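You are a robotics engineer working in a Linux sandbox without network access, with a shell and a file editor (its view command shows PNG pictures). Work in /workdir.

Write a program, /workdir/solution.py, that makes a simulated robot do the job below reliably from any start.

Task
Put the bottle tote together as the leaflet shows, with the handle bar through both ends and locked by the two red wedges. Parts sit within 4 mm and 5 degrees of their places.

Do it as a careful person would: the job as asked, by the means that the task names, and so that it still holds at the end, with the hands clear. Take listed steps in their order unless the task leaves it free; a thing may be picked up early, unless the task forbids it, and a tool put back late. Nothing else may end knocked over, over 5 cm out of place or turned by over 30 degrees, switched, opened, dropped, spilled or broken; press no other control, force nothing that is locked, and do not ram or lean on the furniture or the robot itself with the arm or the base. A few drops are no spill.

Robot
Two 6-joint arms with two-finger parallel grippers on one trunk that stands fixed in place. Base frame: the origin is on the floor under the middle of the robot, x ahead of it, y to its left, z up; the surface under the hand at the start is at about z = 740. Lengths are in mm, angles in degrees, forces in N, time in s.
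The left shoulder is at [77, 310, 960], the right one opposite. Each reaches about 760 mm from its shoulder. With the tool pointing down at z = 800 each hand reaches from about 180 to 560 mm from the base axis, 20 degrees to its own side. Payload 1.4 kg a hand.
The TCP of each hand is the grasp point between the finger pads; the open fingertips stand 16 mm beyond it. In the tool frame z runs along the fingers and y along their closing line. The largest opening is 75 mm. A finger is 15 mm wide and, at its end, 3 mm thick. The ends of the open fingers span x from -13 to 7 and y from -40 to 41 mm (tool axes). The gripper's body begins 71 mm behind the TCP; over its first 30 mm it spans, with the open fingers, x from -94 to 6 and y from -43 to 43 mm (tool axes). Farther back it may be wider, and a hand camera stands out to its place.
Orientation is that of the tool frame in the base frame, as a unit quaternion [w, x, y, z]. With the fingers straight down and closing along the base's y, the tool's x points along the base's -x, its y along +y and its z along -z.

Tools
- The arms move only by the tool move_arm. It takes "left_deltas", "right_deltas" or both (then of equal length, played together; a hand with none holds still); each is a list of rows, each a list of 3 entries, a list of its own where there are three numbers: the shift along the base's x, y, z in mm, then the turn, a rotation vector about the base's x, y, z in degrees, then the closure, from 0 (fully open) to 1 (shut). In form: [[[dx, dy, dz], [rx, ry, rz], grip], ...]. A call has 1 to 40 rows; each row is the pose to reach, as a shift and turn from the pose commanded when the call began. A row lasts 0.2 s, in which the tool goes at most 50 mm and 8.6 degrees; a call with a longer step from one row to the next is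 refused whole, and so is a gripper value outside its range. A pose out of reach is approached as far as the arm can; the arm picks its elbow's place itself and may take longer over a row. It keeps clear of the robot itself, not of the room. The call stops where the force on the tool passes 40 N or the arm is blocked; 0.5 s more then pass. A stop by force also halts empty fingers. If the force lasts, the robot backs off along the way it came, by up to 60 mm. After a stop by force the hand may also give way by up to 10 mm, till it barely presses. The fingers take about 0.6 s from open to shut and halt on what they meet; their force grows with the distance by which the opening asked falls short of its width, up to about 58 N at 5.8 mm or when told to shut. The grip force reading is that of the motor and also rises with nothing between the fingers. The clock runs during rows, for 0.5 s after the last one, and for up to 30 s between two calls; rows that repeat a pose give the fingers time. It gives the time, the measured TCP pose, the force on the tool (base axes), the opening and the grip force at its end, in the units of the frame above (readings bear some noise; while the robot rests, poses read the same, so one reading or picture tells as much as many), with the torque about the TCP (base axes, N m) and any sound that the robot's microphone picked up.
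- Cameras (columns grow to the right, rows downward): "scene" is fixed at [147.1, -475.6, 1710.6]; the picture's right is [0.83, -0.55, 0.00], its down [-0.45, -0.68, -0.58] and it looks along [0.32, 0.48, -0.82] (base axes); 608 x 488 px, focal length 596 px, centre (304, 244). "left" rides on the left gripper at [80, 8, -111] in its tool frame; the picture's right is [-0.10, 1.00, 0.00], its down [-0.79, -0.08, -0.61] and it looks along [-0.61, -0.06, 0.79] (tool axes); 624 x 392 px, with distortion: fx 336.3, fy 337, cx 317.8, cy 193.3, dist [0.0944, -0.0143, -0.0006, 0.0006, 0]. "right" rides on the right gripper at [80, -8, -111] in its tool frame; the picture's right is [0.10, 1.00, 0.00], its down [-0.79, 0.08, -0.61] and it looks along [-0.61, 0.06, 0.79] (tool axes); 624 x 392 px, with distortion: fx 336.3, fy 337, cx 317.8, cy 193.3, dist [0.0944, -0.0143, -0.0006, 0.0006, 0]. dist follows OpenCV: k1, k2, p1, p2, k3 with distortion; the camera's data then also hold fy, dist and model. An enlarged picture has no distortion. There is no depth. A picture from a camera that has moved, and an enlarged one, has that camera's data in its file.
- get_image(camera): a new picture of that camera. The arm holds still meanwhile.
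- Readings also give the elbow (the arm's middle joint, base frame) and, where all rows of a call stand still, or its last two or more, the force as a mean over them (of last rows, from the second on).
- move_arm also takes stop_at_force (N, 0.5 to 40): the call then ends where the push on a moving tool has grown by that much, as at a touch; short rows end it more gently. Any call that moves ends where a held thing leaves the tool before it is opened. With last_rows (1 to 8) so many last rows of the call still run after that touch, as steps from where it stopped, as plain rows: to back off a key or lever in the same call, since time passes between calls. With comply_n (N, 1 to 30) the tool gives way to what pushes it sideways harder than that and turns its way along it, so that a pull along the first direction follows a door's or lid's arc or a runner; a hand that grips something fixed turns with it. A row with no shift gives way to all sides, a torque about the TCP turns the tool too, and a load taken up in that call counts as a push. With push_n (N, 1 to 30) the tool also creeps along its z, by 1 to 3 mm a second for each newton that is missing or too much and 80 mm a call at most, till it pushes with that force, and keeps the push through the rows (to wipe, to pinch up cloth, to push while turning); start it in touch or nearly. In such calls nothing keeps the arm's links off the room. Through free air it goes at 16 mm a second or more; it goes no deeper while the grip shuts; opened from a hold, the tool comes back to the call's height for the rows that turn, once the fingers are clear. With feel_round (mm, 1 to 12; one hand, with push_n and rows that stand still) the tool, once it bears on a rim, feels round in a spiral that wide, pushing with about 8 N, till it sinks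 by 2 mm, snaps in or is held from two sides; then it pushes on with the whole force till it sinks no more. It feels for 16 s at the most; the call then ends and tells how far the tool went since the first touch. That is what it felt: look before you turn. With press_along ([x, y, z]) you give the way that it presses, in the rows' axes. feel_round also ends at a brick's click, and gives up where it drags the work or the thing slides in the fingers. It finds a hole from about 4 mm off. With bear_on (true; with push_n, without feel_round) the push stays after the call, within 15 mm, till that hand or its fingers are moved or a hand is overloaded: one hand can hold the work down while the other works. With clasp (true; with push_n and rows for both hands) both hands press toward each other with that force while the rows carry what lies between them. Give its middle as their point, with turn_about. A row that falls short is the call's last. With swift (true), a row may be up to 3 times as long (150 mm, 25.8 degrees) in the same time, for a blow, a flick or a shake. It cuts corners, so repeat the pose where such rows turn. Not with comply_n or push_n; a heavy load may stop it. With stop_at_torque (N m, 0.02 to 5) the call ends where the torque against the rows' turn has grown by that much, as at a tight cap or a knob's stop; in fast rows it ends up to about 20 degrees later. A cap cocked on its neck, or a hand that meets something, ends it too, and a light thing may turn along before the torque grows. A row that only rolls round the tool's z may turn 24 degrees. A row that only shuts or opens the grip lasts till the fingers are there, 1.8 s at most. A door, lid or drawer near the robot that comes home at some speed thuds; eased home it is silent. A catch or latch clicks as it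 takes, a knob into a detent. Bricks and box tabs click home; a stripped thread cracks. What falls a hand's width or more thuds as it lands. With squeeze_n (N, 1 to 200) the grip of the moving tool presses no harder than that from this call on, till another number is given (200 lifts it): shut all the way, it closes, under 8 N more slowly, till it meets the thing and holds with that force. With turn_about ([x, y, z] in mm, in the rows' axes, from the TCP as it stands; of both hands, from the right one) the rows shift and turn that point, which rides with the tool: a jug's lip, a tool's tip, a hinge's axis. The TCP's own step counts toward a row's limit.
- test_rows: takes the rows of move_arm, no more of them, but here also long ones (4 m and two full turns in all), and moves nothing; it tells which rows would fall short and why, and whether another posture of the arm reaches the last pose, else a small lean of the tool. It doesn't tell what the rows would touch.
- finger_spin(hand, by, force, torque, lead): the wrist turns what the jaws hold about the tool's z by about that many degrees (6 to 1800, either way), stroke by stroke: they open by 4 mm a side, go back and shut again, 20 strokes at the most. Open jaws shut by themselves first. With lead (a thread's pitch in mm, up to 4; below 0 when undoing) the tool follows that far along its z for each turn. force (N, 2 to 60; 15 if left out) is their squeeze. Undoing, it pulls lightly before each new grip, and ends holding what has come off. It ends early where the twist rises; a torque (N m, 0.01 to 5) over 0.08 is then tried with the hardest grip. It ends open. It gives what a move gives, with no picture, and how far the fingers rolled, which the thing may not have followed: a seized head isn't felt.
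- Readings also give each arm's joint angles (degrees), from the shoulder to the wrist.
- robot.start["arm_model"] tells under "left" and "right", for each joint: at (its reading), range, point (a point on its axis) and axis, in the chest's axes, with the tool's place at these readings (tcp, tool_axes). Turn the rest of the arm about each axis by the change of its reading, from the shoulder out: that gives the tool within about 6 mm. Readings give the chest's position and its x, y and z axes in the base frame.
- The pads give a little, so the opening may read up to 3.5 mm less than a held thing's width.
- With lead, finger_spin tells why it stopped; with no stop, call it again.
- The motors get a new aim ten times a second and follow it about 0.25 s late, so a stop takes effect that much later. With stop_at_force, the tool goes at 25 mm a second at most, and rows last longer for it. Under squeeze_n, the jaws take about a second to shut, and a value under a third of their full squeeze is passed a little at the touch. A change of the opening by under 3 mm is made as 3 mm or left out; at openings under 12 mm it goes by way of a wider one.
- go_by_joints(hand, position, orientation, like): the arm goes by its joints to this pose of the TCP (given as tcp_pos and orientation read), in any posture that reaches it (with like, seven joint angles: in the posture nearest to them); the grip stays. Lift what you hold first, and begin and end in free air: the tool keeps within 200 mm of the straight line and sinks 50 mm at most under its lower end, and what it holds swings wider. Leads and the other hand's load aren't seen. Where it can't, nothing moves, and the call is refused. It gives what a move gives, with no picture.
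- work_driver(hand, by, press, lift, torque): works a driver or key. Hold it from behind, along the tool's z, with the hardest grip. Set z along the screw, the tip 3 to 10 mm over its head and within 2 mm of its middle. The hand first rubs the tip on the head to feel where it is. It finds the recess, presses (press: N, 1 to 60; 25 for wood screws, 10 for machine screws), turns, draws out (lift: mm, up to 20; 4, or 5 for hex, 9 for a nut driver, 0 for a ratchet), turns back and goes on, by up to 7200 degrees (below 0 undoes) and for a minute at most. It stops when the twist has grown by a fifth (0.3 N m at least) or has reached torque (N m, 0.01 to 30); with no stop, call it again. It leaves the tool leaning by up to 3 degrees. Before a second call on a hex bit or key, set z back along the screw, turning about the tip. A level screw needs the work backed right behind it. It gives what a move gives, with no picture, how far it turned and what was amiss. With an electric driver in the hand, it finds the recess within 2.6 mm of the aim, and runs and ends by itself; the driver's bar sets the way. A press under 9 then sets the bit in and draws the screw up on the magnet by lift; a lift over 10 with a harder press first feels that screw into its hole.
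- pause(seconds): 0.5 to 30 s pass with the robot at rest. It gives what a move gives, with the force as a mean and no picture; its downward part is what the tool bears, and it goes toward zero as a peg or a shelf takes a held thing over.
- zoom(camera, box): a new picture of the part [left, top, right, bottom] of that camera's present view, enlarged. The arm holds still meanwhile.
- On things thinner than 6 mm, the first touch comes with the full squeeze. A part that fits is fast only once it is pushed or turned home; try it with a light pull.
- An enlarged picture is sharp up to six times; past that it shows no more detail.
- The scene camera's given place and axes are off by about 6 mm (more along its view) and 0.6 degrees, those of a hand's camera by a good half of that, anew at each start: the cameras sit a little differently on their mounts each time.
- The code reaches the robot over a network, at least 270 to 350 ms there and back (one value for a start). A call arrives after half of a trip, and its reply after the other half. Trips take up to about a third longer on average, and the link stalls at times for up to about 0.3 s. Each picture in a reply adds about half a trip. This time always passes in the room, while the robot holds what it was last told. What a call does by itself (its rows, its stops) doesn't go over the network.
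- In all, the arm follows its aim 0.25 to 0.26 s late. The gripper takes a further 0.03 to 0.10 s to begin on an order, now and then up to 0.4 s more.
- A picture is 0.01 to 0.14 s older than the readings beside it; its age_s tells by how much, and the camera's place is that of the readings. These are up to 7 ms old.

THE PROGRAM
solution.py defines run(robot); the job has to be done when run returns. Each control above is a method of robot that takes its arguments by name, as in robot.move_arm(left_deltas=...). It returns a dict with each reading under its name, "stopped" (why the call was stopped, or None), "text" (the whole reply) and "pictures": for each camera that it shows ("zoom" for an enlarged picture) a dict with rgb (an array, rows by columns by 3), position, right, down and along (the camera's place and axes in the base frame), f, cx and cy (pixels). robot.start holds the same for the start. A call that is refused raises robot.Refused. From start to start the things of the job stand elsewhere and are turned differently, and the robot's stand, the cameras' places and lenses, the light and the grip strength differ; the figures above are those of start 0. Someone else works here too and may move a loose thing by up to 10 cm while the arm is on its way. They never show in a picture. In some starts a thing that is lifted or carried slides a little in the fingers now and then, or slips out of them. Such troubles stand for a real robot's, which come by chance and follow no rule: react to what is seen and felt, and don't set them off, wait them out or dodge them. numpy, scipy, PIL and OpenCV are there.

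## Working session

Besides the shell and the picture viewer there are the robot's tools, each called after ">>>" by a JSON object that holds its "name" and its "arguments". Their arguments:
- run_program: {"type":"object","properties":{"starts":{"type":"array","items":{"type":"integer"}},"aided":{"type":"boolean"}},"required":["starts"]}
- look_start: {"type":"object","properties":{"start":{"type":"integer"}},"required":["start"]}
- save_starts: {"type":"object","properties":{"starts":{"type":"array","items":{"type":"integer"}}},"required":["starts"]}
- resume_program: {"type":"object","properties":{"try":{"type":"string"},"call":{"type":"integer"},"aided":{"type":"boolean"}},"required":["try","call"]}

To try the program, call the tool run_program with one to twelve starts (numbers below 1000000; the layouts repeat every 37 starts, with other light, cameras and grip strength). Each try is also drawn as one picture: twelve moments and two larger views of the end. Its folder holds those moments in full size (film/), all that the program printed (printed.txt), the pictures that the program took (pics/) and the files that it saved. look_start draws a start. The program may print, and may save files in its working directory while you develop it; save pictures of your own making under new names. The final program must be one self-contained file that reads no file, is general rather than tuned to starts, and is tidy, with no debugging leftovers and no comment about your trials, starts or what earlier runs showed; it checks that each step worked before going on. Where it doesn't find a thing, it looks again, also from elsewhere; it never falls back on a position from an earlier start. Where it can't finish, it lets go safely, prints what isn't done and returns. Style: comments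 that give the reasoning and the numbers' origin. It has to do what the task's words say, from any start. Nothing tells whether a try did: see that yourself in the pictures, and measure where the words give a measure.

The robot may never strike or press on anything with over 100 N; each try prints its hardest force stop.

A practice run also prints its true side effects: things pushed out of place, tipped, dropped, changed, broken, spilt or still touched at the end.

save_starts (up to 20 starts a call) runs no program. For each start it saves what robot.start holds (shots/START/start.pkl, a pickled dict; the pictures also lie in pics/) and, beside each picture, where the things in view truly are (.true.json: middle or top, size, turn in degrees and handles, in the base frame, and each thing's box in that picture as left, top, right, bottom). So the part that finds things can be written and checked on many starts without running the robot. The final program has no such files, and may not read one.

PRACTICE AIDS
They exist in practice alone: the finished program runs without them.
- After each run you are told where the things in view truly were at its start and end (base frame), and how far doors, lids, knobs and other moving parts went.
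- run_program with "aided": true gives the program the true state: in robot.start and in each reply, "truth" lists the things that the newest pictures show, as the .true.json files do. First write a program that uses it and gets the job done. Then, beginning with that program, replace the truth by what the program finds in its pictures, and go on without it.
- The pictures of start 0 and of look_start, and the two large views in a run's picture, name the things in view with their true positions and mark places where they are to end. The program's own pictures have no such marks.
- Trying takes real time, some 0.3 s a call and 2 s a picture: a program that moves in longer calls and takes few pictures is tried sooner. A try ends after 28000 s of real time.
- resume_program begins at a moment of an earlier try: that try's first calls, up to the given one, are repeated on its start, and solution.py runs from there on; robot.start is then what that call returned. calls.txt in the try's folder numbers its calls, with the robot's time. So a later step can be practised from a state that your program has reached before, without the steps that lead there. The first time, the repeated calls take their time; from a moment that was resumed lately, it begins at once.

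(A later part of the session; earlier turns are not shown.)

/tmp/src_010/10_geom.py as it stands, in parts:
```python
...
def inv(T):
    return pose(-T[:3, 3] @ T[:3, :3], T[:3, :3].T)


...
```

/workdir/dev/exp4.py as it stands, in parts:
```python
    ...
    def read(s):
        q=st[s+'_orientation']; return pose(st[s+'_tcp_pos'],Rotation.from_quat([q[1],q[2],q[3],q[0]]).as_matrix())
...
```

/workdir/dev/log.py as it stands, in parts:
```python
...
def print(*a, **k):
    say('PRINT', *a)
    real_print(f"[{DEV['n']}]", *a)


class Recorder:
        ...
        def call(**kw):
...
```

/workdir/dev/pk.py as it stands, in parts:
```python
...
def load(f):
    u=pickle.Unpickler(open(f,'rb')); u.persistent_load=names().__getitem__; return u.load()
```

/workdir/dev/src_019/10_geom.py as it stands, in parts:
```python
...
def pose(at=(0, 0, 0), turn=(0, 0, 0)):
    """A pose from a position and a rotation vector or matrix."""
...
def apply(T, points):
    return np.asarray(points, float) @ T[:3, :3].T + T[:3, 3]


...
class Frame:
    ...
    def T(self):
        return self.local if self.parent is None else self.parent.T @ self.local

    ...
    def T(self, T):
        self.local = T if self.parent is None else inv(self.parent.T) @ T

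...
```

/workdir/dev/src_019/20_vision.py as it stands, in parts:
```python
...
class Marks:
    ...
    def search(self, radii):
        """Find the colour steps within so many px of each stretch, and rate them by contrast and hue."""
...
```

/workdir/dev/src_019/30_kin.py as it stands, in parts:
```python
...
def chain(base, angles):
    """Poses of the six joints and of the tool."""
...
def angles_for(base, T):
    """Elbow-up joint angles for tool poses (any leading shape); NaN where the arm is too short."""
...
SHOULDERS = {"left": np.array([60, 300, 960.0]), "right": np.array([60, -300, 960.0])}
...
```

```bash
cd /workdir && cat dev/log.py dev/inject.py dev/build.sh dev/t42.py dev/t41.py; ls runs | tail -30; df -h /workdir | tail -1
```

```text
# ======================= development logging =======================
import pickle, time, traceback, os
np.set_printoptions(precision=1, suppress=True, linewidth=200)
DEV = dict(n=0, clock=0, truth=[], replies=[], looks=0, draw=True, t0=time.time(), assembly=None)
import builtins
real_print = builtins.print
DEV['file'] = None
TRUE_NAMES = {END: "tote end", LONG: "long divider", SHORT: "short divider", RAIL: "side rail", BAR: "handle bar", WEDGE: "tusk wedge"}


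def say(*a):
    real_print(f"[{DEV['n']:3d} {DEV['clock']:5.0f}s r{time.time() - DEV['t0']:5.0f}]", *a, flush=True, file=DEV['file'])


def print(*a, **k):
    say('PRINT', *a)
    real_print(f"[{DEV['n']}]", *a)


class Recorder:
    def __init__(self, robot):
        self.robot, self.start, self.Refused = robot, robot.start, robot.Refused
        self.note("start", {}, robot.start)

    def note(self, name, kw, r):
        DEV['clock'] = r.get('clock', DEV['clock'])
        if r.get('truth'):
            DEV['truth'] = r['truth']
        slim = dict(r)
        slim['pictures'] = {k: dict(p, rgb=cv2.imencode('.png', p['rgb'])[1] if name == 'start' else None) for k, p in (r.get('pictures') or {}).items()}
        DEV['replies'].append((name, kw, slim))

    def __getattr__(self, name):
        def call(**kw):
            r = getattr(self.robot, name)(**kw)
            DEV['n'] += 1
            if len(DEV['replies']) > LIMIT:
                raise RuntimeError('call limit')
            self.note(name, kw, r)
            if r.get('stopped') or 'out of reach' in r['text'] or r.get('sound') or 'sound' in r['text']:
                say('  !!', r.get('stopped'), r['text'][:400].replace('\n', ' | '))
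            return r
        return call


def overlay(fit, view):
    im = np.clip(255 * (view.rgb / 255) ** .7, 0, 255).astype(np.uint8)
    for m, t in zip(fit.marks, fit.trust):
        if m.view is view:
            for p, s, w in zip(m.pixel, m.span, t):
                a, b = (view.raw(p - s * .35) - .5) * 16, (view.raw(p + s * .35) - .5) * 16
                cv2.line(im, tuple(int(v) for v in a), tuple(int(v) for v in b), (0, 255, 0) if w > .3 else (0, 80, 255), 1, cv2.LINE_AA, 4)
    return im


def save_fit(fit, name):
    if DEV['draw'] and fit.views:
        ims = [overlay(fit, v) for v in fit.views]
        ims = [cv2.resize(i, (int(i.shape[1] * 392 / i.shape[0]), 392)) if i.shape[0] != 392 else i for i in ims]
        cols = min(len(ims), 3)
        M = np.zeros((392 * ((len(ims) + cols - 1) // cols), 624 * cols, 3), np.uint8)
        for k, i in enumerate(ims):
            M[392 * (k // cols):392 * (k // cols + 1), 624 * (k % cols):624 * (k % cols) + min(i.shape[1], 624)] = i[:, :624]
        cv2.imwrite(name, M[..., ::-1], [cv2.IMWRITE_JPEG_QUALITY, 85])


def truth_of(part, a):
    things = DEV['truth']['things'] if isinstance(DEV['truth'], dict) else DEV['truth']
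    if not things or part.solid not in TRUE_NAMES:
        return ''
    origin = inv(a.trunk.T)[:3, 3]
    origin = np.r_[min((475, 525), key=lambda v: abs(v - origin[0])), np.round(origin[1] / 50) * 50, 755]
    cands = [t for t in things if t['name'] == TRUE_NAMES[part.solid]]
    if not cands:
        return ''
    t = min(cands, key=lambda t: np.linalg.norm(np.array(t['centre']) - origin - part.centre))
    yaw = np.degrees(np.arctan2(part.T[1, 0], part.T[0, 0]))
    return f"ERR {part.centre - (np.array(t['centre']) - origin)} yaw {(yaw - t['yaw'] + 90) % 180 - 90:.1f} truetilt {t['tilt']}"


def brief(T, c):
    return f"{c} yaw {np.degrees(np.arctan2(T[1, 0], T[0, 0])):.1f} up {np.degrees(T[:2, 2])}"


def wrap(cls, name, before=None, after=None):
    orig = getattr(cls, name)

    def f(self, *a, **k):
        if before:
            before(self, *a, **k)
        r = orig(self, *a, **k)
        if after:
            after(self, r, *a, **k)
        return r
    setattr(cls, name, f)


def after_look(self, fit, arms, around=None, part=None, spread=None, thorough=False):
    save_fit(fit, f"L{DEV['n']:03d}.jpg")
    text = ' '.join(f"{c.name[0]}:{fit.support(camera=c)[0]}/{fit.support(camera=c)[1]:.2f}" for c in dict.fromkeys(v.camera for v in fit.views))
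    if part:
        n, share = fit.support([part])
        text += f" | {part.name} {n}/{share:.2f} w{fit.weakest(part)[1]:.2f} {brief(part.T, part.centre)} sd{np.sqrt(np.diag(fit.doubt_of(part))).round(2).tolist()} {truth_of(part, self)}"
    say('   look', text)


def after_plan(self, p, job, parts, holder=None):
    if not p:
        return
    g = p[0] if len(p) == 1 else p[1]
    a = g.action
    say(job.name, 'TAKE' if not holder else 'PUT' if len(p) == 1 else 'PASS', g.arm.side, a and a.part.name, 'cost %.1f act %.1f' % (g.cost, a.cost if a else 0), 'NOTCH' * g.inside,
        'at', g.grasp[:3, 3].round(), 'z', g.grasp[:3, 2].round(2).tolist(), 'x', g.grasp[:3, 0].round(1), 'open', round(g.opening), 'back', g.back)


def after_survey(self, r):
    say('stand', inv(self.trunk.T)[:3, 3], 'floor', brief(self.floor.T, self.floor.T[:3, 3]))
    for arm in self.arms:
        say(arm.side, 'errors', arm.errors, 'tint', arm.camera.tint.round(2).tolist())
    for part in self.parts:
        say('  ', part.name, brief(part.T, part.centre), truth_of(part, self))


def after_measure(self, r, *a, **k):
    say(f"     left {self.left:.1f} astray {self.astray:.1f} mates", *(f"{m.centre} {np.degrees(m.T[:2, 2])}" for m in self.mates or [self.assembly.floor]))


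wrap(Bench, 'look', after=after_look)
wrap(Bench, 'survey', after=after_survey)
wrap(Bench, 'spot', after=lambda self, r, part, views: say('spot', part.name, r, len(views), brief(part.T, part.centre), truth_of(part, self)))
wrap(Bench, 'post_watcher', after=lambda self, r, *a, **k: say('   watcher', r and r[0].camera.T[:3, 3]))
wrap(Assembly, 'plan', after=after_plan)
wrap(Assembly, 'go_to', before=lambda self, g: g.width or say('DRAG', g.arm.side, g.action.part.name, g.action.path[-1][:3, 3] - g.action.path[0][:3, 3], 'z', (g.action.path[0] @ g.grasp)[:3, 2].round(2).tolist(), 'cost %.1f' % g.cost))
wrap(Assembly, 'shut', after=lambda self, r, grip, *a: say('   gripped', round(grip.arm.opening, 1), 'of', round(grip.width, 1), 'lag', grip.arm.lag))
wrap(Insertion, 'measure', after=after_measure)
wrap(Insertion, 'advance', after=lambda self, r, *to, **k: say(f'     advance {np.round(to, 1)} -> left {self.left:.1f} astray {self.astray:.1f}'))
wrap(Insertion, 'circle', after=lambda self, r, g: say(f'     advance circle -> left {self.left:.1f} astray {self.astray:.1f}'))
wrap(Bench, 'follow', after=lambda self, r, part, *a: r and say('   FOLLOWED', part.name, brief(part.T, part.centre), truth_of(part, self)))
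wrap(Arm, 'distrust', after=lambda self, r, f: f and say('   distrust', self.side, f))
wrap(Assembly, '__init__', after=lambda self, r, *a: DEV.update(assembly=self))


def snapshot(a, *args):
    name = lambda p: p and p.name
    side = lambda f: f and f.side
    pickle.dump(dict(n=DEV['n'], start=DEV['start'], trunk=a.trunk.T, pivot=a.trunk.pivot, scene=a.scene.local, tint=a.scene.tint, floor=a.floor.T,
                     parts={p.name: (p.local, side(p.parent)) for p in a.parts}, lost=[p.name for p in a.parts if p.lost], jobs=[name(j.part) for j in a.jobs],
                     arms=[({k: v for k, v in vars(arm).items() if isinstance(v, (np.ndarray, float, int, bool, np.bool_))}, arm.camera.tint, name(arm.load)) for arm in a.arms]),
                open(f"state_{DEV['n']:03d}.pkl", 'wb'))


def restore(a, state):
    named = {p.name: p for p in a.parts}
    a.trunk.pivot, a.scene.local, a.scene.tint, a.floor.T = state['pivot'], state['scene'], state['tint'], state['floor']
    for arm, (fields, tint, load) in zip(a.arms, state['arms']):
        vars(arm).update({k: v for k, v in fields.items() if k in vars(arm)}, lag=np.zeros(6))
        arm.camera.tint, arm.load = tint, named.get(load)
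    a.stand_at(state['trunk'])
    for name, (local, side) in state['parts'].items():
        named[name].local, named[name].parent = local, next((arm for arm in a.arms if arm.side == side), None)
    for n in named:
        named[n].lost = n in state['lost']
    for job, n in zip(a.jobs, state['jobs']):
        job.part = named.get(n)


wrap(Assembly, 'plan', before=snapshot)
real_run = run
RESUME = None
LIMIT = 900


def run(robot):
    DEV['file'] = open('log.txt', 'w')
    try:
        recorder = Recorder(robot)
        DEV['start'] = DEV['replies'][0][2]
        if RESUME:
            state = pickle.load(open(RESUME, 'rb'))
            DEV['start'], DEV['n'] = state['start'], state['n']
            recorder.start = dict(state['start'], pictures={k: dict(p, rgb=cv2.imdecode(p['rgb'], 1)) for k, p in state['start']['pictures'].items()})
            Bench.survey = lambda self: restore(self, state)
        real_run(recorder)
    except Exception:
        say(traceback.format_exc())
        real_print(DEV['n'], traceback.format_exc()[-300:])
    finally:
        pickle.dump(DEV['replies'], open('log.pkl', 'wb'))
    say('END')


# ======================= development: deliberate drops, to exercise the recovery =======================
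LIMIT = 1500
real_move = Arm.move
DEV['dropped'] = set()


def dropping_move(self, angles=(), opening=None, rest=0):
    if 'rng' not in DEV:
        DEV['rng'] = np.random.default_rng(int(abs(self.robot.start['left_tcp_pos'][0] * 10 + self.robot.start['right_tcp_pos'][2] * 1000)) + SALT)
    rng = DEV['rng']
    if self.load and DEV.get('carrying') and len(angles) > 10 and self.asked < 1 and self.load.name not in DEV['dropped']:
        DEV['dropped'].add(self.load.name)
        if rng.random() < CHANCE:
            real_move(self, angles[:rng.integers(3, len(angles))])
            say('INJECTED DROP of', self.load.name, 'at', self.load.centre)
            part = self.load
            self.let_go()
            real_move(self, opening=self.opening + 25, rest=4)
            real_move(self, opening=0, rest=4)
            if not self.empty:
                say('   (still held)')
                self.hold(part)
                raise Trouble('still held')
            part.lost = True
            raise Trouble("the part slipped out of the fingers")
    return real_move(self, angles, opening, rest)


Arm.move = dropping_move
real_travel = Bench.travel


def marked_travel(self, *a, **k):
    DEV['carrying'] = True
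    try:
        return real_travel(self, *a, **k)
    finally:
        DEV['carrying'] = False


Bench.travel = marked_travel
SALT, CHANCE = 0, 0.4
#!/bin/bash
# usage: build.sh extra files...
cd /workdir; cat src/[0-8]*.py "$@" > solution.py; python3 -m py_compile solution.py
"""True slides of held parts, call by call (short moves only), forces at the ends of calls, and things that moved untouched."""
import pickle,sys,glob,numpy as np
from scipy.spatial.transform import Rotation as Ro
np.set_printoptions(precision=0,suppress=True,linewidth=200)
FM=[]
for f in sorted(glob.glob(sys.argv[1]+'/log.pkl')):
    R=pickle.load(open(f,'rb')); prev=None; out=[]
    for k,(name,kw,r) in enumerate(R):
        if name!='move_arm': continue
        t=r.get('truth') or []; t=t['things'] if isinstance(t,dict) else t
        s=list(kw)[0].split('_')[0]; rows=kw[s+'_deltas']; p=np.array(r[s+'_tcp_pos']); w,x,y,z=r[s+'_orientation']; Q=Ro.from_quat([x,y,z,w]).as_matrix()
        held=rows[-1][2]>.99 and r[s+'_opening']>4
        if np.linalg.norm(rows[-1][0])>80: FM.append((held,np.linalg.norm(r[s+'_force']),np.linalg.norm(r[s+'_torque']),f[5:-8],k))
        t=[x for x in t if x['name'] in ("tote end","long divider","short divider","side rail","handle bar","tusk wedge")]
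        if held and t and prev and prev[0]==s:
            _,name0,loc0,p0=prev
            c=[(np.linalg.norm((x['centre']-p)@Q-loc0),(x['centre']-p)@Q) for x in t if x['name']==name0]
            if c:
                d,loc=min(c,key=lambda c:c[0])
                if 6+.012*np.linalg.norm(p-p0)<d<120: out.append(f'{k}:{name0.split()[-1]} {d:.0f}mm in {np.linalg.norm(p-p0):.0f}')
                prev=(s,name0,loc,p)
        elif held and t and not prev:
            x=min(t,key=lambda x:np.linalg.norm(x['centre']-p)); prev=(s,x['name'],(x['centre']-p)@Q,p)
        elif not held and prev and prev[0]==s: prev=None
    if out: print(f[5:-8],'; '.join(out)[:170])
for h in (0,1):
    a=np.array([x[1:3] for x in FM if x[0]==h]); print('held',h,len(a),np.percentile(a,[50,90,99,99.8],axis=0).round(2).tolist())
print([(round(x[1],1),round(x[2],2),x[3],x[4]) for x in sorted(FM,key=lambda x:-x[2])[:8]])
import pickle,sys,numpy as np
np.set_printoptions(precision=0,suppress=True,linewidth=200)
R=pickle.load(open(f'runs/{sys.argv[1]}/log.pkl','rb'))
for k in range(int(sys.argv[2]),int(sys.argv[3])+1):
    name,kw,r=R[k]
    if name!='move_arm': print(k,name); continue
    key=list(kw)[0]; s=key.split('_')[0]; rows=kw[key]
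    print(k,s,len(rows),'rows; t',r['clock'],'tcp',r[s+'_tcp_pos'],'F',r[s+'_force'],'M',r[s+'_torque'],'open',r[s+'_opening'],'joints',r[s+'_joint angles'],r['stopped'])
    if len(sys.argv)>4: print('    ',' '.join(str(np.round(x[0]+x[1]).astype(int).tolist()) for x in rows[::max(1,len(rows)//12)]+rows[-1:]))
017_start18
017_start3
017_start4
017_start6
017_start7
017_start9
018_start1
018_start10
018_start11
018_start13
018_start15
018_start17
018_start18
018_start19
018_start2
018_start4
018_start6
018_start9
019_start37
019_start38
019_start39
019_start40
019_start41
019_start42
019_start43
019_start44
019_start45
019_start46
019_start50
019_start55
/dev/vda        252G  8.3G   73G  11% /
```

```bash
cd /workdir && export OMP_NUM_THREADS=1 && python3 dev/t42.py 'runs/01[789]_*' | cut -c1-260
```

```text
017_start1 220:rail 19mm in 38; 312:end 72mm in 72; 333:end 14mm in 16; 337:end 7mm in 7; 338:end 10mm in 10; 339:end 9mm in 9; 340:end 9mm in 9; 341:end 10mm in 10; 344:end 10mm in
017_start10 209:rail 14mm in 328
017_start11 240:rail 10mm in 274
017_start13 38:end 11mm in 409; 111:divider 20mm in 362; 121:divider 10mm in 40; 356:rail 101mm in 101; 362:rail 19mm in 17; 365:rail 8mm in 8; 384:rail 21mm in 318
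017_start15 108:divider 11mm in 337
017_start17 101:divider 26mm in 353; 110:divider 12mm in 44; 177:rail 16mm in 356; 178:rail 25mm in 220; 447:rail 10mm in 236; 468:end 18mm in 18; 474:end 8mm in 8; 479:end 11mm in 1
017_start18 222:rail 11mm in 353; 375:rail 9mm in 23
017_start4 126:divider 15mm in 335; 183:divider 8mm in 48; 352:rail 10mm in 284
017_start6 113:divider 20mm in 328; 123:divider 10mm in 43; 205:rail 16mm in 316; 252:rail 14mm in 363; 253:rail 17mm in 295; 304:bar 15mm in 212
017_start7 122:divider 15mm in 351; 201:rail 13mm in 313; 245:rail 13mm in 300
017_start9 39:end 29mm in 36
018_start1 312:bar 10mm in 24; 315:bar 12mm in 256
018_start13 109:divider 21mm in 362; 119:divider 10mm in 42; 196:rail 37mm in 36; 197:rail 58mm in 318; 265:rail 17mm in 343; 392:wedge 13mm in 253
018_start15 127:divider 11mm in 338; 304:bar 15mm in 212
018_start17 113:divider 24mm in 355; 122:divider 12mm in 38; 194:rail 22mm in 198; 314:bar 17mm in 203
018_start18 137:divider 21mm in 36
018_start19 119:divider 14mm in 361; 216:rail 13mm in 332; 346:bar 15mm in 418
018_start2 37:end 35mm in 437; 83:end 17mm in 172; 119:divider 12mm in 333; 129:divider 8mm in 39; 159:divider 14mm in 216; 327:bar 11mm in 215; 350:bar 26mm in 174; 455:wedge 29mm 
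018_start4 120:divider 13mm in 338; 131:divider 7mm in 47
018_start6 100:divider 20mm in 328; 110:divider 10mm in 38; 155:end 8mm in 7; 235:rail 12mm in 315; 284:rail 12mm in 301; 322:bar 14mm in 212
018_start9 316:bar 14mm in 191; 422:wedge 14mm in 421; 461:wedge 11mm in 316
019_start37 151:divider 11mm in 321
019_start38 38:end 15mm in 349
019_start39 40:end 37mm in 437; 72:end 13mm in 142; 132:divider 11mm in 349; 142:divider 7mm in 62; 336:divider 27mm in 349
019_start40 206:divider 11mm in 138; 283:end 10mm in 8
019_start41 188:divider 12mm in 93; 198:divider 7mm in 41; 227:divider 22mm in 36
019_start42 39:end 28mm in 37; 40:end 17mm in 254; 46:end 13mm in 17; 48:end 13mm in 125
019_start43 110:divider 21mm in 329; 119:divider 10mm in 44; 191:rail 17mm in 314; 254:rail 11mm in 238; 255:rail 16mm in 154; 298:bar 17mm in 214
019_start44 110:divider 11mm in 321; 190:rail 10mm in 286; 222:rail 11mm in 360; 313:rail 9mm in 41
019_start45 96:end 10mm in 233; 169:divider 8mm in 119; 253:divider 9mm in 140; 360:rail 10mm in 304; 493:wedge 14mm in 323; 567:wedge 15mm in 165
019_start46 39:end 11mm in 343; 241:divider 12mm in 116; 403:bar 11mm in 189; 461:wedge 12mm in 360
019_start50 128:divider 21mm in 363; 140:divider 11mm in 39; 240:rail 35mm in 36; 241:rail 55mm in 325; 252:rail 27mm in 291; 344:rail 16mm in 338; 404:bar 9mm in 202; 492:wedge 15mm
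019_start55 235:rail 36mm in 35; 236:rail 93mm in 273; 289:end 24mm in 24; 290:end 34mm in 36; 298:end 6mm in 5; 303:end 117mm in 144; 305:end 25mm in 28; 571:wedge 10mm in 291
held 0 2293 [[0.91, 0.03], [1.66, 0.05], [3.08, 0.08], [3.71, 0.09]]
held 1 434 [[1.23, 0.04], [2.3, 0.09], [3.74, 0.14], [5.58, 0.52]]
[(np.float64(16.1), np.float64(2.22), '019_start42', 40), (np.float64(3.5), np.float64(0.26), '019_start42', 46), (np.float64(2.7), np.float64(0.24), '019_start39', 316), (np.float64(2.0), np.float64(0.23), '019_start39', 318), (np.float64(1.0), np.float64(0.2
```

```bash
cd /workdir && export OMP_NUM_THREADS=1 && cat dev/lg.sh dev/track.py; grep -n "42" /dev/null; grep -n "TAKE\|PUT\|PASS\|PRINT\|DROP" runs/019_start42/log.txt | head -20 | cut -c1-200
```

```text
#!/bin/bash
# lg.sh RUN FROM TO [width]
awk -F'[][ ]+' -v a=$2 -v b=$3 '$2>=a && $2<=b' /workdir/runs/$1/log.txt | sed 's/sd\[[^]]*\]//; s/  */ /g; s/^\[ *\([0-9]*\) *[0-9]*s r *[0-9]*\]/\1/' | cut -c1-${4:-170}
"""When a kind of part truly moved: track.py RUN NAME"""
import pickle,sys,numpy as np
R=pickle.load(open(f'/workdir/runs/{sys.argv[1]}/log.pkl','rb')); seen=[]
lo,hi=(int(sys.argv[3]),int(sys.argv[4])) if len(sys.argv)>3 else (0,9999)
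last=None
for k,(name,kw,r) in enumerate(R):
    t=r.get('truth') or []; t=t['things'] if isinstance(t,dict) else t
    for x in t:
        if sys.argv[2] in x['name']:
            v=np.r_[x['centre'],x['tilt']]
            if not any(np.abs(v-s).max()<2.5 for s in seen[-6:]):
                seen.append(v)
                if lo<=k<=hi: print(k,'(prev pic',last,')',np.round(x['centre']).tolist(),'yaw',x['yaw'],'tilt',x['tilt'])
    if t: last=k
23:[ 30   104s r  103] end TAKE left far end cost 1.9 act 0.0  at [-19.   0. 107.] z [0.94, 0.0, -0.34] x [-0.3  0.  -0.9] open 34 back 60.0
26:[ 39   130s r  142] end PUT left far end cost 1.9 act 0.0  at [-19.   0. 107.] z [0.94, -0.0, -0.34] x [-0.3 -0.  -0.9] open 28 back 60.0
29:[ 46   157s r  205] PRINT the far end has slid in the fingers
30:[ 46   157s r  206] end PUT left far end cost 4.5 act 0.0  at [-15.  -1. 140.] z [0.94, 0.03, -0.33] x [-0.3 -0.2 -0.9] open 28 back 60.0
33:[ 54   187s r  272] PRINT the far end has slid in the fingers
34:[ 54   187s r  273] end PUT left far end cost 5.1 act 0.0  at [-15.   0. 135.] z [0.93, 0.0, -0.37] x [-0.4 -0.  -0.9] open 28 back 60.0
97:[131   457s r  810] PRINT the end doesn't go in
98:[131   457s r  811] end PUT left far end cost 8.0 act 0.0  at [-14.   0. 135.] z [0.93, -0.0, -0.36] x [-0.4 -0.  -0.9] open 28 back 60.0
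159:[204   695s r 1206] PRINT the end doesn't go in
160:[204   695s r 1207] end PUT left far end cost 11.1 act 0.0  at [-14.   0. 139.] z [0.94, 0.0, -0.35] x [-0.3 -0.  -0.9] open 28 back 60.0
223:[279   930s r 1565] PRINT the end doesn't go in
224:[279   930s r 1565] end PUT left far end cost 14.0 act 0.0  at [-14.   0. 138.] z [0.94, 0.0, -0.33] x [-0.3 -0.  -0.9] open 28 back 60.0
286:[353  1165s r 1920] PRINT the end doesn't go in
287:[353  1165s r 1921] end PUT left far end cost 17.0 act 0.0  at [-14.  -0. 138.] z [0.95, -0.0, -0.32] x [-0.3 -0.  -0.9] open 28 back 60.0
351:[428  1397s r 2268] PRINT the end doesn't go in
352:[428  1397s r 2268] end PUT left far end cost 20.0 act 0.0  at [-14.  -0. 141.] z [0.95, -0.0, -0.31] x [-0.3  0.  -1. ] open 28 back 60.0
435:[527  1702s r 2690] PRINT the end doesn't go in
436:[527  1702s r 2690] end PUT left far end cost 23.0 act 0.0  at [-14.  -0. 143.] z [0.95, -0.0, -0.3] x [-0.3  0.  -1. ] open 28 back 60.0
566:[690  2005s r 3168] PRINT the end doesn't go in
567:[690  2005s r 3168] end PUT left far end cost 26.0 act 0.0  at [-13.  -0. 146.] z [0.97, -0.0, -0.25] x [-0.3 -0.  -1. ] open 28 back 60.0
```

```bash
cd /workdir && export OMP_NUM_THREADS=1 && cat > dev/t43.py <<'E'
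"""Things that moved while no hand was near them."""
import pickle,sys,glob,numpy as np
np.set_printoptions(precision=0,suppress=True,linewidth=200)
names=set(); n=0
for f in sorted(glob.glob(sys.argv[1]+'/log.pkl')):
    try: R=pickle.load(open(f,'rb'))
    except Exception: continue
    def things(r):
        t=r.get('truth') or []; return t['things'] if isinstance(t,dict) else t
    t0=things(R[0][2])
    if not t0: continue
    n+=1
    names|={x['name'] for x in t0}
    out=[]
    for x in t0:
        c=np.array(x['centre']); near=1e9; held=False
        for k,(name,kw,r) in enumerate(R):
            for s in('left','right'):
                if s+'_tcp_pos' in r: near=min(near,np.linalg.norm(np.array(r[s+'_tcp_pos'])-c))
            if near<140: break
            same=[y for y in things(r) if y['name']==x['name']]
            if len(same)==sum(y['name']==x['name'] for y in t0):
                d=min(np.linalg.norm(np.array(y['centre'])-c) for y in same)
                if d>6: out.append(f"{x['name']} {d:.0f}mm@{k}"); break
    if out: print(f[5:-8],'; '.join(out)[:200])
print(n,names)
E
python3 dev/t43.py 'runs/01[0-9]_*'
```

```text
019_start42 long divider 98mm@40; side rail 102mm@40; side rail 100mm@40; handle bar 93mm@40; tusk wedge 104mm@40; tusk wedge 102mm@40
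51 {'short divider', 'tote floor', 'handle bar', 'tote end', 'tote board', 'side rail', 'tusk wedge', 'long divider', 'tote leaflet'}
```

```bash
cd /workdir && dev/lg.sh 019_start39 30 50 200; dev/lg.sh 018_start2 28 45 200; python3 dev/track.py 019_start39 "tote end" 30 50
```

```text
30 spot rail 1 True 13 [-135.9 -346.4 0. ] yaw 114.6 up [-51.2 -24.1] ERR [ 0.1 -0.4 0. ] yaw -0.4 truetilt 98
30 stand [481.4 53.1 754. ] floor [ 0. -0.2 -0. ] yaw -0.0 up [0. 0.]
30 left errors [ 0.1 -0.1 0.7 5.6 -0.5 -2. 31.1 6. -3. 1.3 -1.7 1. 0.1 -0. 0. 0. 0. 0. -0. 0. -0. ] tint [-0.09, 0.03]
30 right errors [-0. -0.3 0.2 -2.9 -0.9 -0.1 -5.5 5.3 -0.3 0.7 -2.2 2.3 0.1 -0.2 0.1 0. 0. -0. -0. 0. 0. ] tint [-0.07, 0.09]
30 far end [-15. 255.1 93.5] yaw 0.1 up [ 0.1 -0. ] ERR [-0. 0.1 -0.5] yaw 0.1 truetilt 0
30 near end [-15.1 320. 93.6] yaw -0.0 up [0. 0.] ERR [-0.1 -0. -0.4] yaw -0.0 truetilt 0
30 long divider [ 30. -280. 38.] yaw -90.0 up [ 0. -0.1] ERR [-0. -0. 0.] yaw 0.0 truetilt 0
30 short divider [-25. 190. 34.] yaw 0.0 up [-0. 0.1] ERR [0. 0. 0.] yaw 0.0 truetilt 0
30 rail 1 [-135.9 -346.4 0. ] yaw 114.6 up [-51.2 -24.1] ERR [ 0.1 -0.4 0. ] yaw -0.4 truetilt 98
30 rail 2 [ -25. -280.2 20.3] yaw -90.0 up [-0.2 -0. ] ERR [ 0. -0.2 0.3] yaw 0.0 truetilt 0
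30 bar [ 165.1 -280.2 23. ] yaw -90.0 up [-0.7 0. ] ERR [ 0.1 -0.2 0. ] yaw -0.0 truetilt 0
30 wedge 1 [-70. 385.1 35. ] yaw 0.3 up [-0. 0.1] ERR [-0. 0.1 0. ] yaw 0.3 truetilt 0
30 wedge 2 [ 0.2 384.8 35.2] yaw 0.0 up [-0.4 0.6] ERR [ 0.2 -0.2 0.2] yaw 0.0 truetilt 0
30 end TAKE left near end cost 2.0 act 0.0 at [ 4. 0. 182.] z [0.77, 0.0, -0.64] x [-0.6 0. -0.8] open 34 back 60.0
33 look l:50/0.96 s:168/0.84 | near end 67/0.89 w0.63 [-15.2 320.1 93.9] yaw -0.0 up [-0.1 -0. ] ERR [-0.2 0.1 -0.1] yaw -0.0 truetilt 0
38 gripped 11.5 of 12.0 lag [ 0. -0.1 0. 0.1 -0.1 0. ]
39 end PUT left near end cost 2.0 act 0.0 at [ 4. -0. 182.] z [0.77, -0.0, -0.64] x [-0.6 -0. -0.8] open 28 back 60.0
41 watcher [ -40.4 -316.2 415.3]
44 look l:20/0.83 r:290/0.88 | near end 103/0.90 w0.81 [ 0.5 -94.4 133.7] yaw -0.5 up [ 0.1 -0.3] ERR [ 0.5 -0.4 0.7] yaw 0.5 truetilt 0
44 left 30.4 astray 0.9 mates [ 0. -0.2 9. ] [0. 0.]
45 advance [13] -> left 11.4 astray 2.0
47 look l:39/0.93 r:172/0.97 | near end 96/0.93 w0.87 [ -0.1 -95.3 113.8] yaw 0.1 up [-0.1 0.6] ERR [-0.1 -0.3 0.8] yaw 0.1 truetilt 0
47 left 10.6 astray 2.3 mates [ 0. -0.2 9. ] [0. 0.]
48 advance [11] -> left 13.5 astray 1.1
49 advance circle -> left 8.0 astray 1.9
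50 advance [11] -> left 11.8 astray 1.4
30 look l:47/0.94 s:195/0.88 | near end 79/0.96 w0.87 [-15. 320. 93.6] yaw 0.1 up [0.1 0.2] ERR [ 0. 0. -0.4] yaw 0.1 truetilt 0
35 gripped 11.7 of 12.0 lag [ 0. -0.1 0.1 0.1 -0.1 0. ]
36 end PUT left near end cost 2.0 act 0.0 at [ 4. 0. 182.] z [0.77, -0.0, -0.64] x [-0.6 0. -0.8] open 29 back 60.0
38 watcher [ -29.9 -265.1 338.6]
42 look l:16/0.89 r:281/0.94 s:115/0.88 | near end 163/0.95 w0.85 [ -0.2 -95. 134.4] yaw -0.2 up [-0.3 -0.4] ERR [-0.2 -0. 0.4] yaw -0.2 truetilt 1
42 left 31.4 astray 0.6 mates [-0. -0.1 9. ] [-0. -0.]
43 advance [13] -> left 11.2 astray 1.2
39 (prev pic 38 ) [459.0, 370.0, 884.0] yaw 0.0 tilt 0
40 (prev pic 39 ) [475.0, -44.0, 888.0] yaw -1.0 tilt 0
45 (prev pic 44 ) [475.0, -45.0, 868.0] yaw 0.0 tilt 0
48 (prev pic 47 ) [476.0, -44.0, 871.0] yaw 0.0 tilt 1
```

```bash
cd /workdir && cat runs/01[5-9]_*/log.txt | grep PRINT | sed 's/.*PRINT //; s/[0-9.]\+/N/g' | sed 's/near end\|far end\|long divider\|short divider\|rail N\|wedge N\|handle bar\|the bar\|the end\|the rail\|the wedge/X/' | sort | uniq -c | sort -rn | head -30
cat > dev/t44.py <<'E'
"""How far from its expected place a load is at the first look after a carry; and after the lift (truth)."""
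import sys,glob,re,collections
rows=collections.defaultdict(list)
for f in sorted(glob.glob(sys.argv[1]+'/log.txt')):
    pend=None
    for l in open(f):
        m=re.match(r'\[ *(\d+).*?\] (.*) (PUT|PASS|TAKE) ',l)
        if m: pend=(m[2],m[3],m[1]) if m[3]=='PUT' else None
        m=re.search(r' left (\S+) astray (\S+) mates',l)
        if m and pend: rows[pend[0]].append((float(m[1]),float(m[2]),f[5:-8],pend[2])); pend=None
        if 'has slid' in l and pend: print(f[5:-8],l[:5],l.split('PRINT')[1].strip()); pend=None
import numpy as np
for k,v in rows.items():
    a=np.array([x[:2] for x in v]); med=np.median(a,0)
    print(k,len(v),med,[x for x in v if (abs(x[0]-med[0])>7 and x[0]>med[0]-40) or x[1]>8][:8])
E
python3 dev/t44.py 'runs/01[5-9]_*' | cut -c1-420
```

```text
     43 there is no grasp that gets X to its place
     41 the part slipped out of the fingers
     24 the fingers shut to N mm on a width of N mm
     18 X doesn't go in
     15 there is no grasp that gets the X to its place
      7 the X has slid in the fingers
      4 the X has moved
      4 the X can't be made out in the hand
      4 X couldn't be put in
      3 the right arm can't reach there
      3 the X isn't where it was
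      3 X has moved
      3 X can't be made out in the hand
      3 X N isn't where it was
      3 X N has slid in the fingers
      2 the left arm was stopped: out of reach
      2 X has slid in the fingers
      2 X N has moved
      1 the right arm was stopped: out of reach
      1 the X doesn't go in
      1 the X couldn't be put in
      1 still held
      1 Not finished: the X couldn't be put inN  Still to go in: short divider, rail, rail, handle bar, wedge, wedge
      1 Not finished: X is nowhere to be seenN  Still to go in: wedge
      1 Not finished: X N is nowhere to be seenN  Still to go in: long divider, short divider, rail, rail, handle bar, wedge, wedge
018_start19 [344  the handle bar has slid in the fingers
018_start2 [333  the handle bar has slid in the fingers
018_start4 [266  the rail has slid in the fingers
019_start37 [300  the rail 1 has slid in the fingers
019_start38 [309  the bar has slid in the fingers
019_start40 [213  the long divider has slid in the fingers
019_start41 [235  the short divider has slid in the fingers
019_start42 [ 46  the far end has slid in the fingers
019_start42 [ 54  the far end has slid in the fingers
019_start44 [ 45  the far end has slid in the fingers
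019_start50 [249  the rail 2 has slid in the fingers
019_start55 [298  the rail 2 has slid in the fingers
end 96 [30.5  3.4] [(-0.3, 4.5, '017_start17', '827'), (17.9, 10.6, '017_start9', '39'), (35.5, 8.3, '018_start17', '76'), (28.8, 8.3, '019_start38', '37'), (2.0, 36.7, '019_start39', '89'), (20.2, 0.8, '019_start42', '131'), (19.3, 0.7, '019_start42', '204'), (19.9, 1.3, '019_start42', '279')]
long divider 39 [83.8  3.1] [(80.2, 10.1, '016_start2', '112'), (81.6, 8.8, '017_start13', '110'), (91.6, 3.2, '017_start18', '134'), (85.2, 9.9, '017_start4', '170'), (80.5, 10.3, '017_start9', '122'), (79.1, 13.8, '019_start50', '127')]
short divider 35 [87.   3.3] []
rail 78 [59.25  3.  ] [(66.3, 2.5, '019_start40', '385')]
handle bar 32 [245.     4.65] [(252.3, 29.4, '017_start10', '324'), (245.3, 13.9, '017_start7', '288'), (244.2, 10.8, '018_start15', '303'), (245.2, 8.3, '018_start6', '321'), (245.4, 12.0, '019_start37', '354'), (242.8, 8.8, '019_start40', '482'), (246.8, 10.7, '019_start43', '297'), (248.1, 18.6, '019_start50', '403')]
wedge 58 [61.1   2.35] []
```

```bash
cd /workdir && cat dev/state.py; cat > dev/t45.py <<'E'
"""Real slides and slips: the true centre in the calibrated tool frame, call by call."""
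import pickle,sys,glob,re,numpy as np
sys.path.insert(0,'dev')
src=''.join(open(f).read() for f in sorted(glob.glob('src/[0-4]*.py'))); exec(src)
np.set_printoptions(precision=0,suppress=True,linewidth=200)
NAMES=("tote end","long divider","short divider","side rail","handle bar","tusk wedge")
for f in sorted(glob.glob(sys.argv[1]+'/log.pkl')):
    d=f[:-8]; R=pickle.load(open(f,'rb')); states=sorted(glob.glob(d+'/state_*.pkl'))
    if not states: continue
    S=pickle.load(open(states[len(states)//2],'rb')); prev={}; out=[]; since={}
    inj=[int(re.match(r'\[ *(\d+)',l)[1]) for l in open(d+'/log.txt') if 'INJECTED' in l]
    origin=inv(S['trunk'])[:3,3]; origin=np.r_[min((475,525),key=lambda v:abs(v-origin[0])),np.round(origin[1]/50)*50,755]
    for k,(name,kw,r) in enumerate(R):
        if name!='move_arm': continue
        t=r.get('truth') or []; t=t['things'] if isinstance(t,dict) else t
        s=list(kw)[0].split('_')[0]; rows=kw[s+'_deltas']; w,x,y,z=r[s+'_orientation']
        ang=angles_for(SHOULDERS[s],pose(r[s+'_tcp_pos'],Rotation.from_quat([x,y,z,w]).as_matrix()))
        if np.isnan(ang).any(): continue
        e=S['arms'][s=='right'][0]['errors']; T=S['trunk']@chain(SHOULDERS[s]+e[6:9],ang+e[:6])[-1]
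        held=rows[-1][2]>.99 and r[s+'_opening']>4
        t=[x for x in t if x['name'] in NAMES]
        if held and t:
            loc=[(apply(inv(T),np.array(x['centre'])-origin),x) for x in t]
            if s in prev:
                n0,l0,T0=prev[s]; c=[(np.linalg.norm(l-l0),l) for l,x in loc if x['name']==n0]
                if not c: continue
                dd,l=min(c,key=lambda c:c[0]); tr=np.linalg.norm(T[:3,3]-T0[:3,3]); since[s]+=1
                if 9<dd<150 and since[s]<5: out.append(f'{k}(#{since[s]}):{n0.split()[-1]} {T[:3,:3]@(l-l0)} in {tr:.0f}')
                prev[s]=(n0,l,T)
            else:
                l,x=min(loc,key=lambda c:np.linalg.norm(c[0])); prev[s]=(x['name'],l,T); since[s]=0
        elif s in prev:
            if r['stopped'] and not any(abs(k-i)<4 for i in inj): out.append(f'{k}(#{since[s]+1}):SLIP {prev[s][0].split()[-1]} after {T[:3,3]-prev[s][2][:3,3]}')
            del prev[s]
    if out: print(d[5:],'; '.join(out)[:210])
E
OMP_NUM_THREADS=1 python3 dev/t45.py 'runs/01[6-9]_*'
```

```text
from fake import *
import glob
def restore(a, state):
    named = {p.name: p for p in a.parts}
    a.trunk.pivot, a.scene.local, a.scene.tint, a.floor.T = state['pivot'], state['scene'], state['tint'], state['floor']
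    for arm, (fields, tint, load) in zip(a.arms, state['arms']):
        vars(arm).update({k: v for k, v in fields.items() if k in vars(arm)}, lag=np.zeros(6))
        arm.camera.tint, arm.load = tint, named.get(load)
    a.stand_at(state['trunk'])
    for name, (local, side) in state['parts'].items():
        named[name].local, named[name].parent = local, next((arm for arm in a.arms if arm.side == side), None)
    for n in named: named[n].lost = n in state['lost']
    for job, n in zip(a.jobs, state['jobs']): job.part = named.get(n)
def load_state(run,n=None):
    f=sorted(glob.glob(f'/workdir/runs/{run}/state_*.pkl'))[-1] if n is None else f'/workdir/runs/{run}/state_{n:03d}.pkl'
    st=pickle.load(open(f,'rb')); r=Fake(); a=Blind(r); a.watch=False; restore(a,st)
    for arm in a.arms:
        r.T[arm.side]=arm.aim=arm.reading
        x,y,z,w=Rotation.from_matrix(arm.reading[:3,:3]).as_quat()
        r.st.update({arm.side+'_tcp_pos':arm.reading[:3,3],arm.side+'_orientation':[w,x,y,z],arm.side+'_opening':arm.opening})
        if arm.load: r.width[arm.side]=arm.opening
    return a
017_start1 203(#1):SLIP rail after [ 2. -2. 25.]; 220(#1):rail [ -2.  -0. -19.] in 38; 312(#1):end [ -0.  -0. -72.] in 72; 327(#1):rail [-1.  5. -9.] in 311
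017_start10 209(#2):rail [ -2.  -1. -11.] in 325
017_start13 356(#1):rail [  -1.    1. -101.] in 101; 362(#3):rail [ 1. -2. 19.] in 17
017_start17 178(#3):rail [-8. -5. -4.] in 213
017_start4 111(#1):SLIP divider after [ 2. -1. 26.]; 126(#2):divider [ -4.  -7. -11.] in 344
017_start6 304(#2):bar [ 8. -2. -3.] in 207; 373(#2):SLIP wedge after [  85. -187.  158.]
017_start9 39(#1):end [ -9.  -0. -28.] in 36; 309(#3):SLIP bar after [-232.   51.  -80.]
018_start11 157(#2):SLIP divider after [116. -55. 209.]
018_start13 196(#1):rail [ -1.  -0. -37.] in 36; 197(#2):rail [53. 35. 33.] in 306; 246(#1):SLIP rail after [ 2.  0. 35.]
018_start15 72(#1):SLIP end after [ 5.  0. 37.]
018_start17 242(#2):SLIP rail after [-84. 213. 103.]; 314(#2):bar [15. -4. -1.] in 207
018_start18 137(#1):divider [  0.  -1. -21.] in 36
018_start6 175(#1):SLIP divider after [ 2. -0. 37.]; 235(#2):rail [-5. -2. -8.] in 327
019_start37 256(#2):SLIP rail after [-78. 105.  66.]
019_start38 38(#2):end [  2.   1. -11.] in 349; 513(#3):SLIP wedge after [ -6. -12.  -4.]
019_start40 158(#1):SLIP divider after [-5. -1. 12.]; 283(#2):end [-10.  -2.   1.] in 8
019_start41 227(#1):divider [ -5.  -2. -22.] in 36; 370(#2):SLIP bar after [-142.   13.   83.]; 384(#2):SLIP bar after [-9.  5. 31.]
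019_start42 39(#1):end [ -8.   1. -27.] in 37; 40(#2):end [ 0. 14.  4.] in 250; 46(#3):end [  3. -11.  -4.] in 18
019_start43 298(#2):bar [10. -4. -4.] in 208
019_start50 111(#1):SLIP divider after [ 0.  1. 29.]; 240(#1):rail [ -2.   0. -35.] in 36; 241(#2):rail [54. 32. 18.] in 313; 404(#2):bar [ 6. -1. -8.] in 204
019_start55 235(#1):rail [  2.  -2. -36.] in 35; 236(#2):rail [71. 38. 43.] in 273; 289(#1):end [  1.   5. -24.] in 24; 290(#2):end [ 12. -31.   8.] in 36; 303(#4):end [  33.    2. -112.] in 145
```

```bash
cd /workdir && grep -H "PRINT.*\(has moved\|isn't where\)" runs/01[5-9]_*/log.txt | sed 's/runs\///; s/\/log.txt:\[ */ /; s/ *[0-9]*s r *[0-9]*\] PRINT//' ; cat runs/019_start42/printed.txt | tail -5; ls runs/019_start42 | grep -v "^L\|^state"
```

```text
017_start13 337 the near end isn't where it was
017_start15 248 the rail 2 isn't where it was
018_start11 283 the rail 2 isn't where it was
018_start19 264 the rail 2 isn't where it was
018_start4 246 the rail 2 has moved
018_start4 249 the rail 2 has moved
019_start39 209 the short divider has moved
019_start39 223 the short divider has moved
019_start39 256 the short divider has moved
019_start39 260 the short divider has moved
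019_start39 285 the short divider isn't where it was
019_start39 315 the short divider isn't where it was
019_start41 395 the bar has moved
019_start55 462 the bar has moved
019_start55 477 the bar has moved
    reply = self.robot.move_arm(**{self.side + "_deltas": rows})
  File "solution.py", line 2426, in call
    raise RuntimeError('call limit')
RuntimeError: call limit

calls.txt
film
film.png
log.pkl
log.txt
pics
printed.txt
solution.py
```

```bash
cd /workdir && for x in "017_start15 248" "018_start11 283" "018_start19 264" "018_start4 246"; do set -- $x; echo == $1; python3 dev/track.py $1 "side rail" 0 $2 | tail -4; dev/lg.sh $1 $(($2-4)) $(($2+12)) 190 | grep -v "^.* look [lr]:[0-9/.]*$" | head -8; done
```

```text
== 017_start15
218 (prev pic 217 ) [543.0, -1.0, 848.0] yaw -90.0 tilt 1
223 (prev pic 222 ) [544.0, -1.0, 834.0] yaw -90.0 tilt 1
239 (prev pic 238 ) [552.0, -303.0, 772.0] yaw 84.0 tilt 46
240 (prev pic 239 ) [564.0, -303.0, 760.0] yaw 82.0 tilt 90
245 PRINT the fingers shut to 0 mm on a width of 10 mm
245 rail TAKE right rail 2 cost 2.9 act 1.0 at [-16. 0. 35.] z [-0.5, -0.0, -0.87] x [ 0.9 0. -0.5] open 32 back 60.0
247 look r:194/0.83 | rail 2 3/0.08 c0.86 [ 95.5 -306.3 19.8] yaw -96.4 up [ 0.3 -0.6] ERR [ 6.5 -3.3 14.8] yaw 1.6 truetilt 90
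248 look r:194/0.84 | rail 2 2/0.06 c0.86 [ 95.2 -306.5 19.9] yaw -96.8 up [ 0.1 -0.8] ERR [ 6.2 -3.5 14.9] yaw 1.2 truetilt 90
248 PRINT the rail 2 isn't where it was
252 spot rail 2 True 2 [ 89.5 -303. 5.2] yaw 81.8 up [-56.7 8.1] ERR [ 0.5 -0. 0.2] yaw -0.2 truetilt 90
252 rail TAKE right rail 2 cost 16.1 act 5.0 at [-86. 0. 48.] z [0.0, 0.0, -1.0] x [-1. 0. -0.] open 21 back 60.0
256 look r:170/0.68 s:114/0.77 | rail 2 141/0.97 c1.00 [ 89.6 -302.7 4.7] yaw 81.8 up [-56.7 8.2] ERR [ 0.6 0.3 -0.3] yaw -0.2 truetilt 90
== 018_start11
269 (prev pic 268 ) [544.0, 1.0, 841.0] yaw -90.0 tilt 3
272 (prev pic 271 ) [544.0, 1.0, 837.0] yaw -90.0 tilt 3
273 (prev pic 272 ) [544.0, 1.0, 833.0] yaw -90.0 tilt 0
273 (prev pic 272 ) [594.0, -339.0, 775.0] yaw 82.0 tilt 0
283 look r:109/0.74 s:76/0.79 | rail 2 43/0.57 w0.49 [ 112.7 -322.7 45.3] yaw 82.4 up [35.1 -4.9] ERR [-6.3 16.3 25.3] yaw 0.4 truetilt 0
283 PRINT the rail 2 isn't where it was
287 spot rail 2 True 2 [ 119.5 -338.8 19.6] yaw -97.5 up [-0.2 -0.1] ERR [ 0.5 0.2 -0.4] yaw 0.5 truetilt 0
287 rail TAKE right rail 2 cost 2.9 act 1.0 at [-16. 0. 35.] z [-0.5, -0.0, -0.87] x [ 0.9 0. -0.5] open 32 back 60.0
290 look r:161/0.96 s:31/0.65 | rail 2 57/1.00 w1.00 [ 118.9 -339.2 20.4] yaw -97.5 up [-0.3 0.2] ERR [-0.1 -0.2 0.4] yaw 0.5 truetilt 0
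295 gripped 9.4 of 10.0 lag [ 0. -0.8 0.8 -0.8 -0.1 0.2]
== 018_start19
235 (prev pic 234 ) [594.0, 51.0, 843.0] yaw -90.0 tilt 5
235 (prev pic 234 ) [607.0, -279.0, 775.0] yaw 97.0 tilt 0
239 (prev pic 238 ) [595.0, 51.0, 840.0] yaw -90.0 tilt 5
244 (prev pic 243 ) [594.0, 51.0, 833.0] yaw -90.0 tilt 0
261 PRINT the fingers shut to 0 mm on a width of 40 mm
261 rail TAKE left rail 2 cost 5.1 act 0.0 at [36. 10. 20.] z [-0.5, -0.87, -0.0] x [-0.9 0.5 0. ] open 51 back 30.0
264 look l:103/0.73 s:177/0.94 | rail 2 37/0.56 w0.22 [ 66.3 -263.4 49.4] yaw 101.5 up [ 5.5 -17.6] ERR [-16.7 65.6 29.4] yaw 5.5 truetilt 0
264 PRINT the rail 2 isn't where it was
270 spot rail 2 True 2 [ 82.5 -329. 20. ] yaw -84.0 up [0.1 0.1] ERR [-0.5 -0. 0. ] yaw 0.0 truetilt 0
270 rail TAKE right rail 2 cost 3.0 act 1.0 at [16. 0. 35.] z [0.5, 0.0, -0.87] x [-0.9 0. -0.5] open 32 back 60.0
273 look r:139/0.98 s:235/0.99 | rail 2 59/0.98 w0.98 [ 81.9 -323.3 20.2] yaw -84.3 up [-0. 1.4] ERR [-1.1 5.7 0.2] yaw -0.3 truetilt 0
== 018_start4
225 (prev pic 224 ) [544.0, 1.0, 859.0] yaw -90.0 tilt 1
229 (prev pic 228 ) [543.0, 0.0, 847.0] yaw -90.0 tilt 1
229 (prev pic 228 ) [566.0, -301.0, 775.0] yaw 110.0 tilt 0
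233 (prev pic 232 ) [543.0, 0.0, 833.0] yaw -90.0 tilt 0
242 look r:145/0.80 l:156/0.96 s:203/0.91 | rail 1 110/0.90 w0.60 [69.3 -1.2 77.7] yaw -90.3 up [-1.1 0.1] ERR [ 0.3 -1.2 -0.3] yaw -0.3 truetilt 0
242 rail TAKE right rail 2 cost 2.3 act 0.0 at [-16. 0. 35.] z [-0.5, -0.0, -0.87] x [ 0.9 0. -0.5] open 32 back 60.0
246 look r:103/0.99 s:182/0.95 | rail 2 50/0.98 w0.33 [ 88.7 -289.4 22.3] yaw 110.0 up [-2.5 -7.4] ERR [-2.3 11.6 2.3] yaw -0.0 truetilt 0
246 PRINT the rail 2 has moved
246 rail TAKE right rail 2 cost 1.8 act 0.0 at [24. 0. 35.] z [-0.34, -0.0, -0.94] x [ 0.9 0. -0.3] open 32 back 60.0
249 look r:157/0.92 s:231/0.96 | rail 2 39/0.89 w0.32 [ 84. -275.9 20.7] yaw 110.4 up [-5.2 -2.7] ERR [-7. 25.1 0.7] yaw 0.4 truetilt 0
249 PRINT the rail 2 has moved
249 rail TAKE right rail 2 cost 2.4 act 0.0 at [-33. 0. 29.] z [0.17, 0.0, -0.98] x [-1. 0. -0.2] open 32 back 60.0
```

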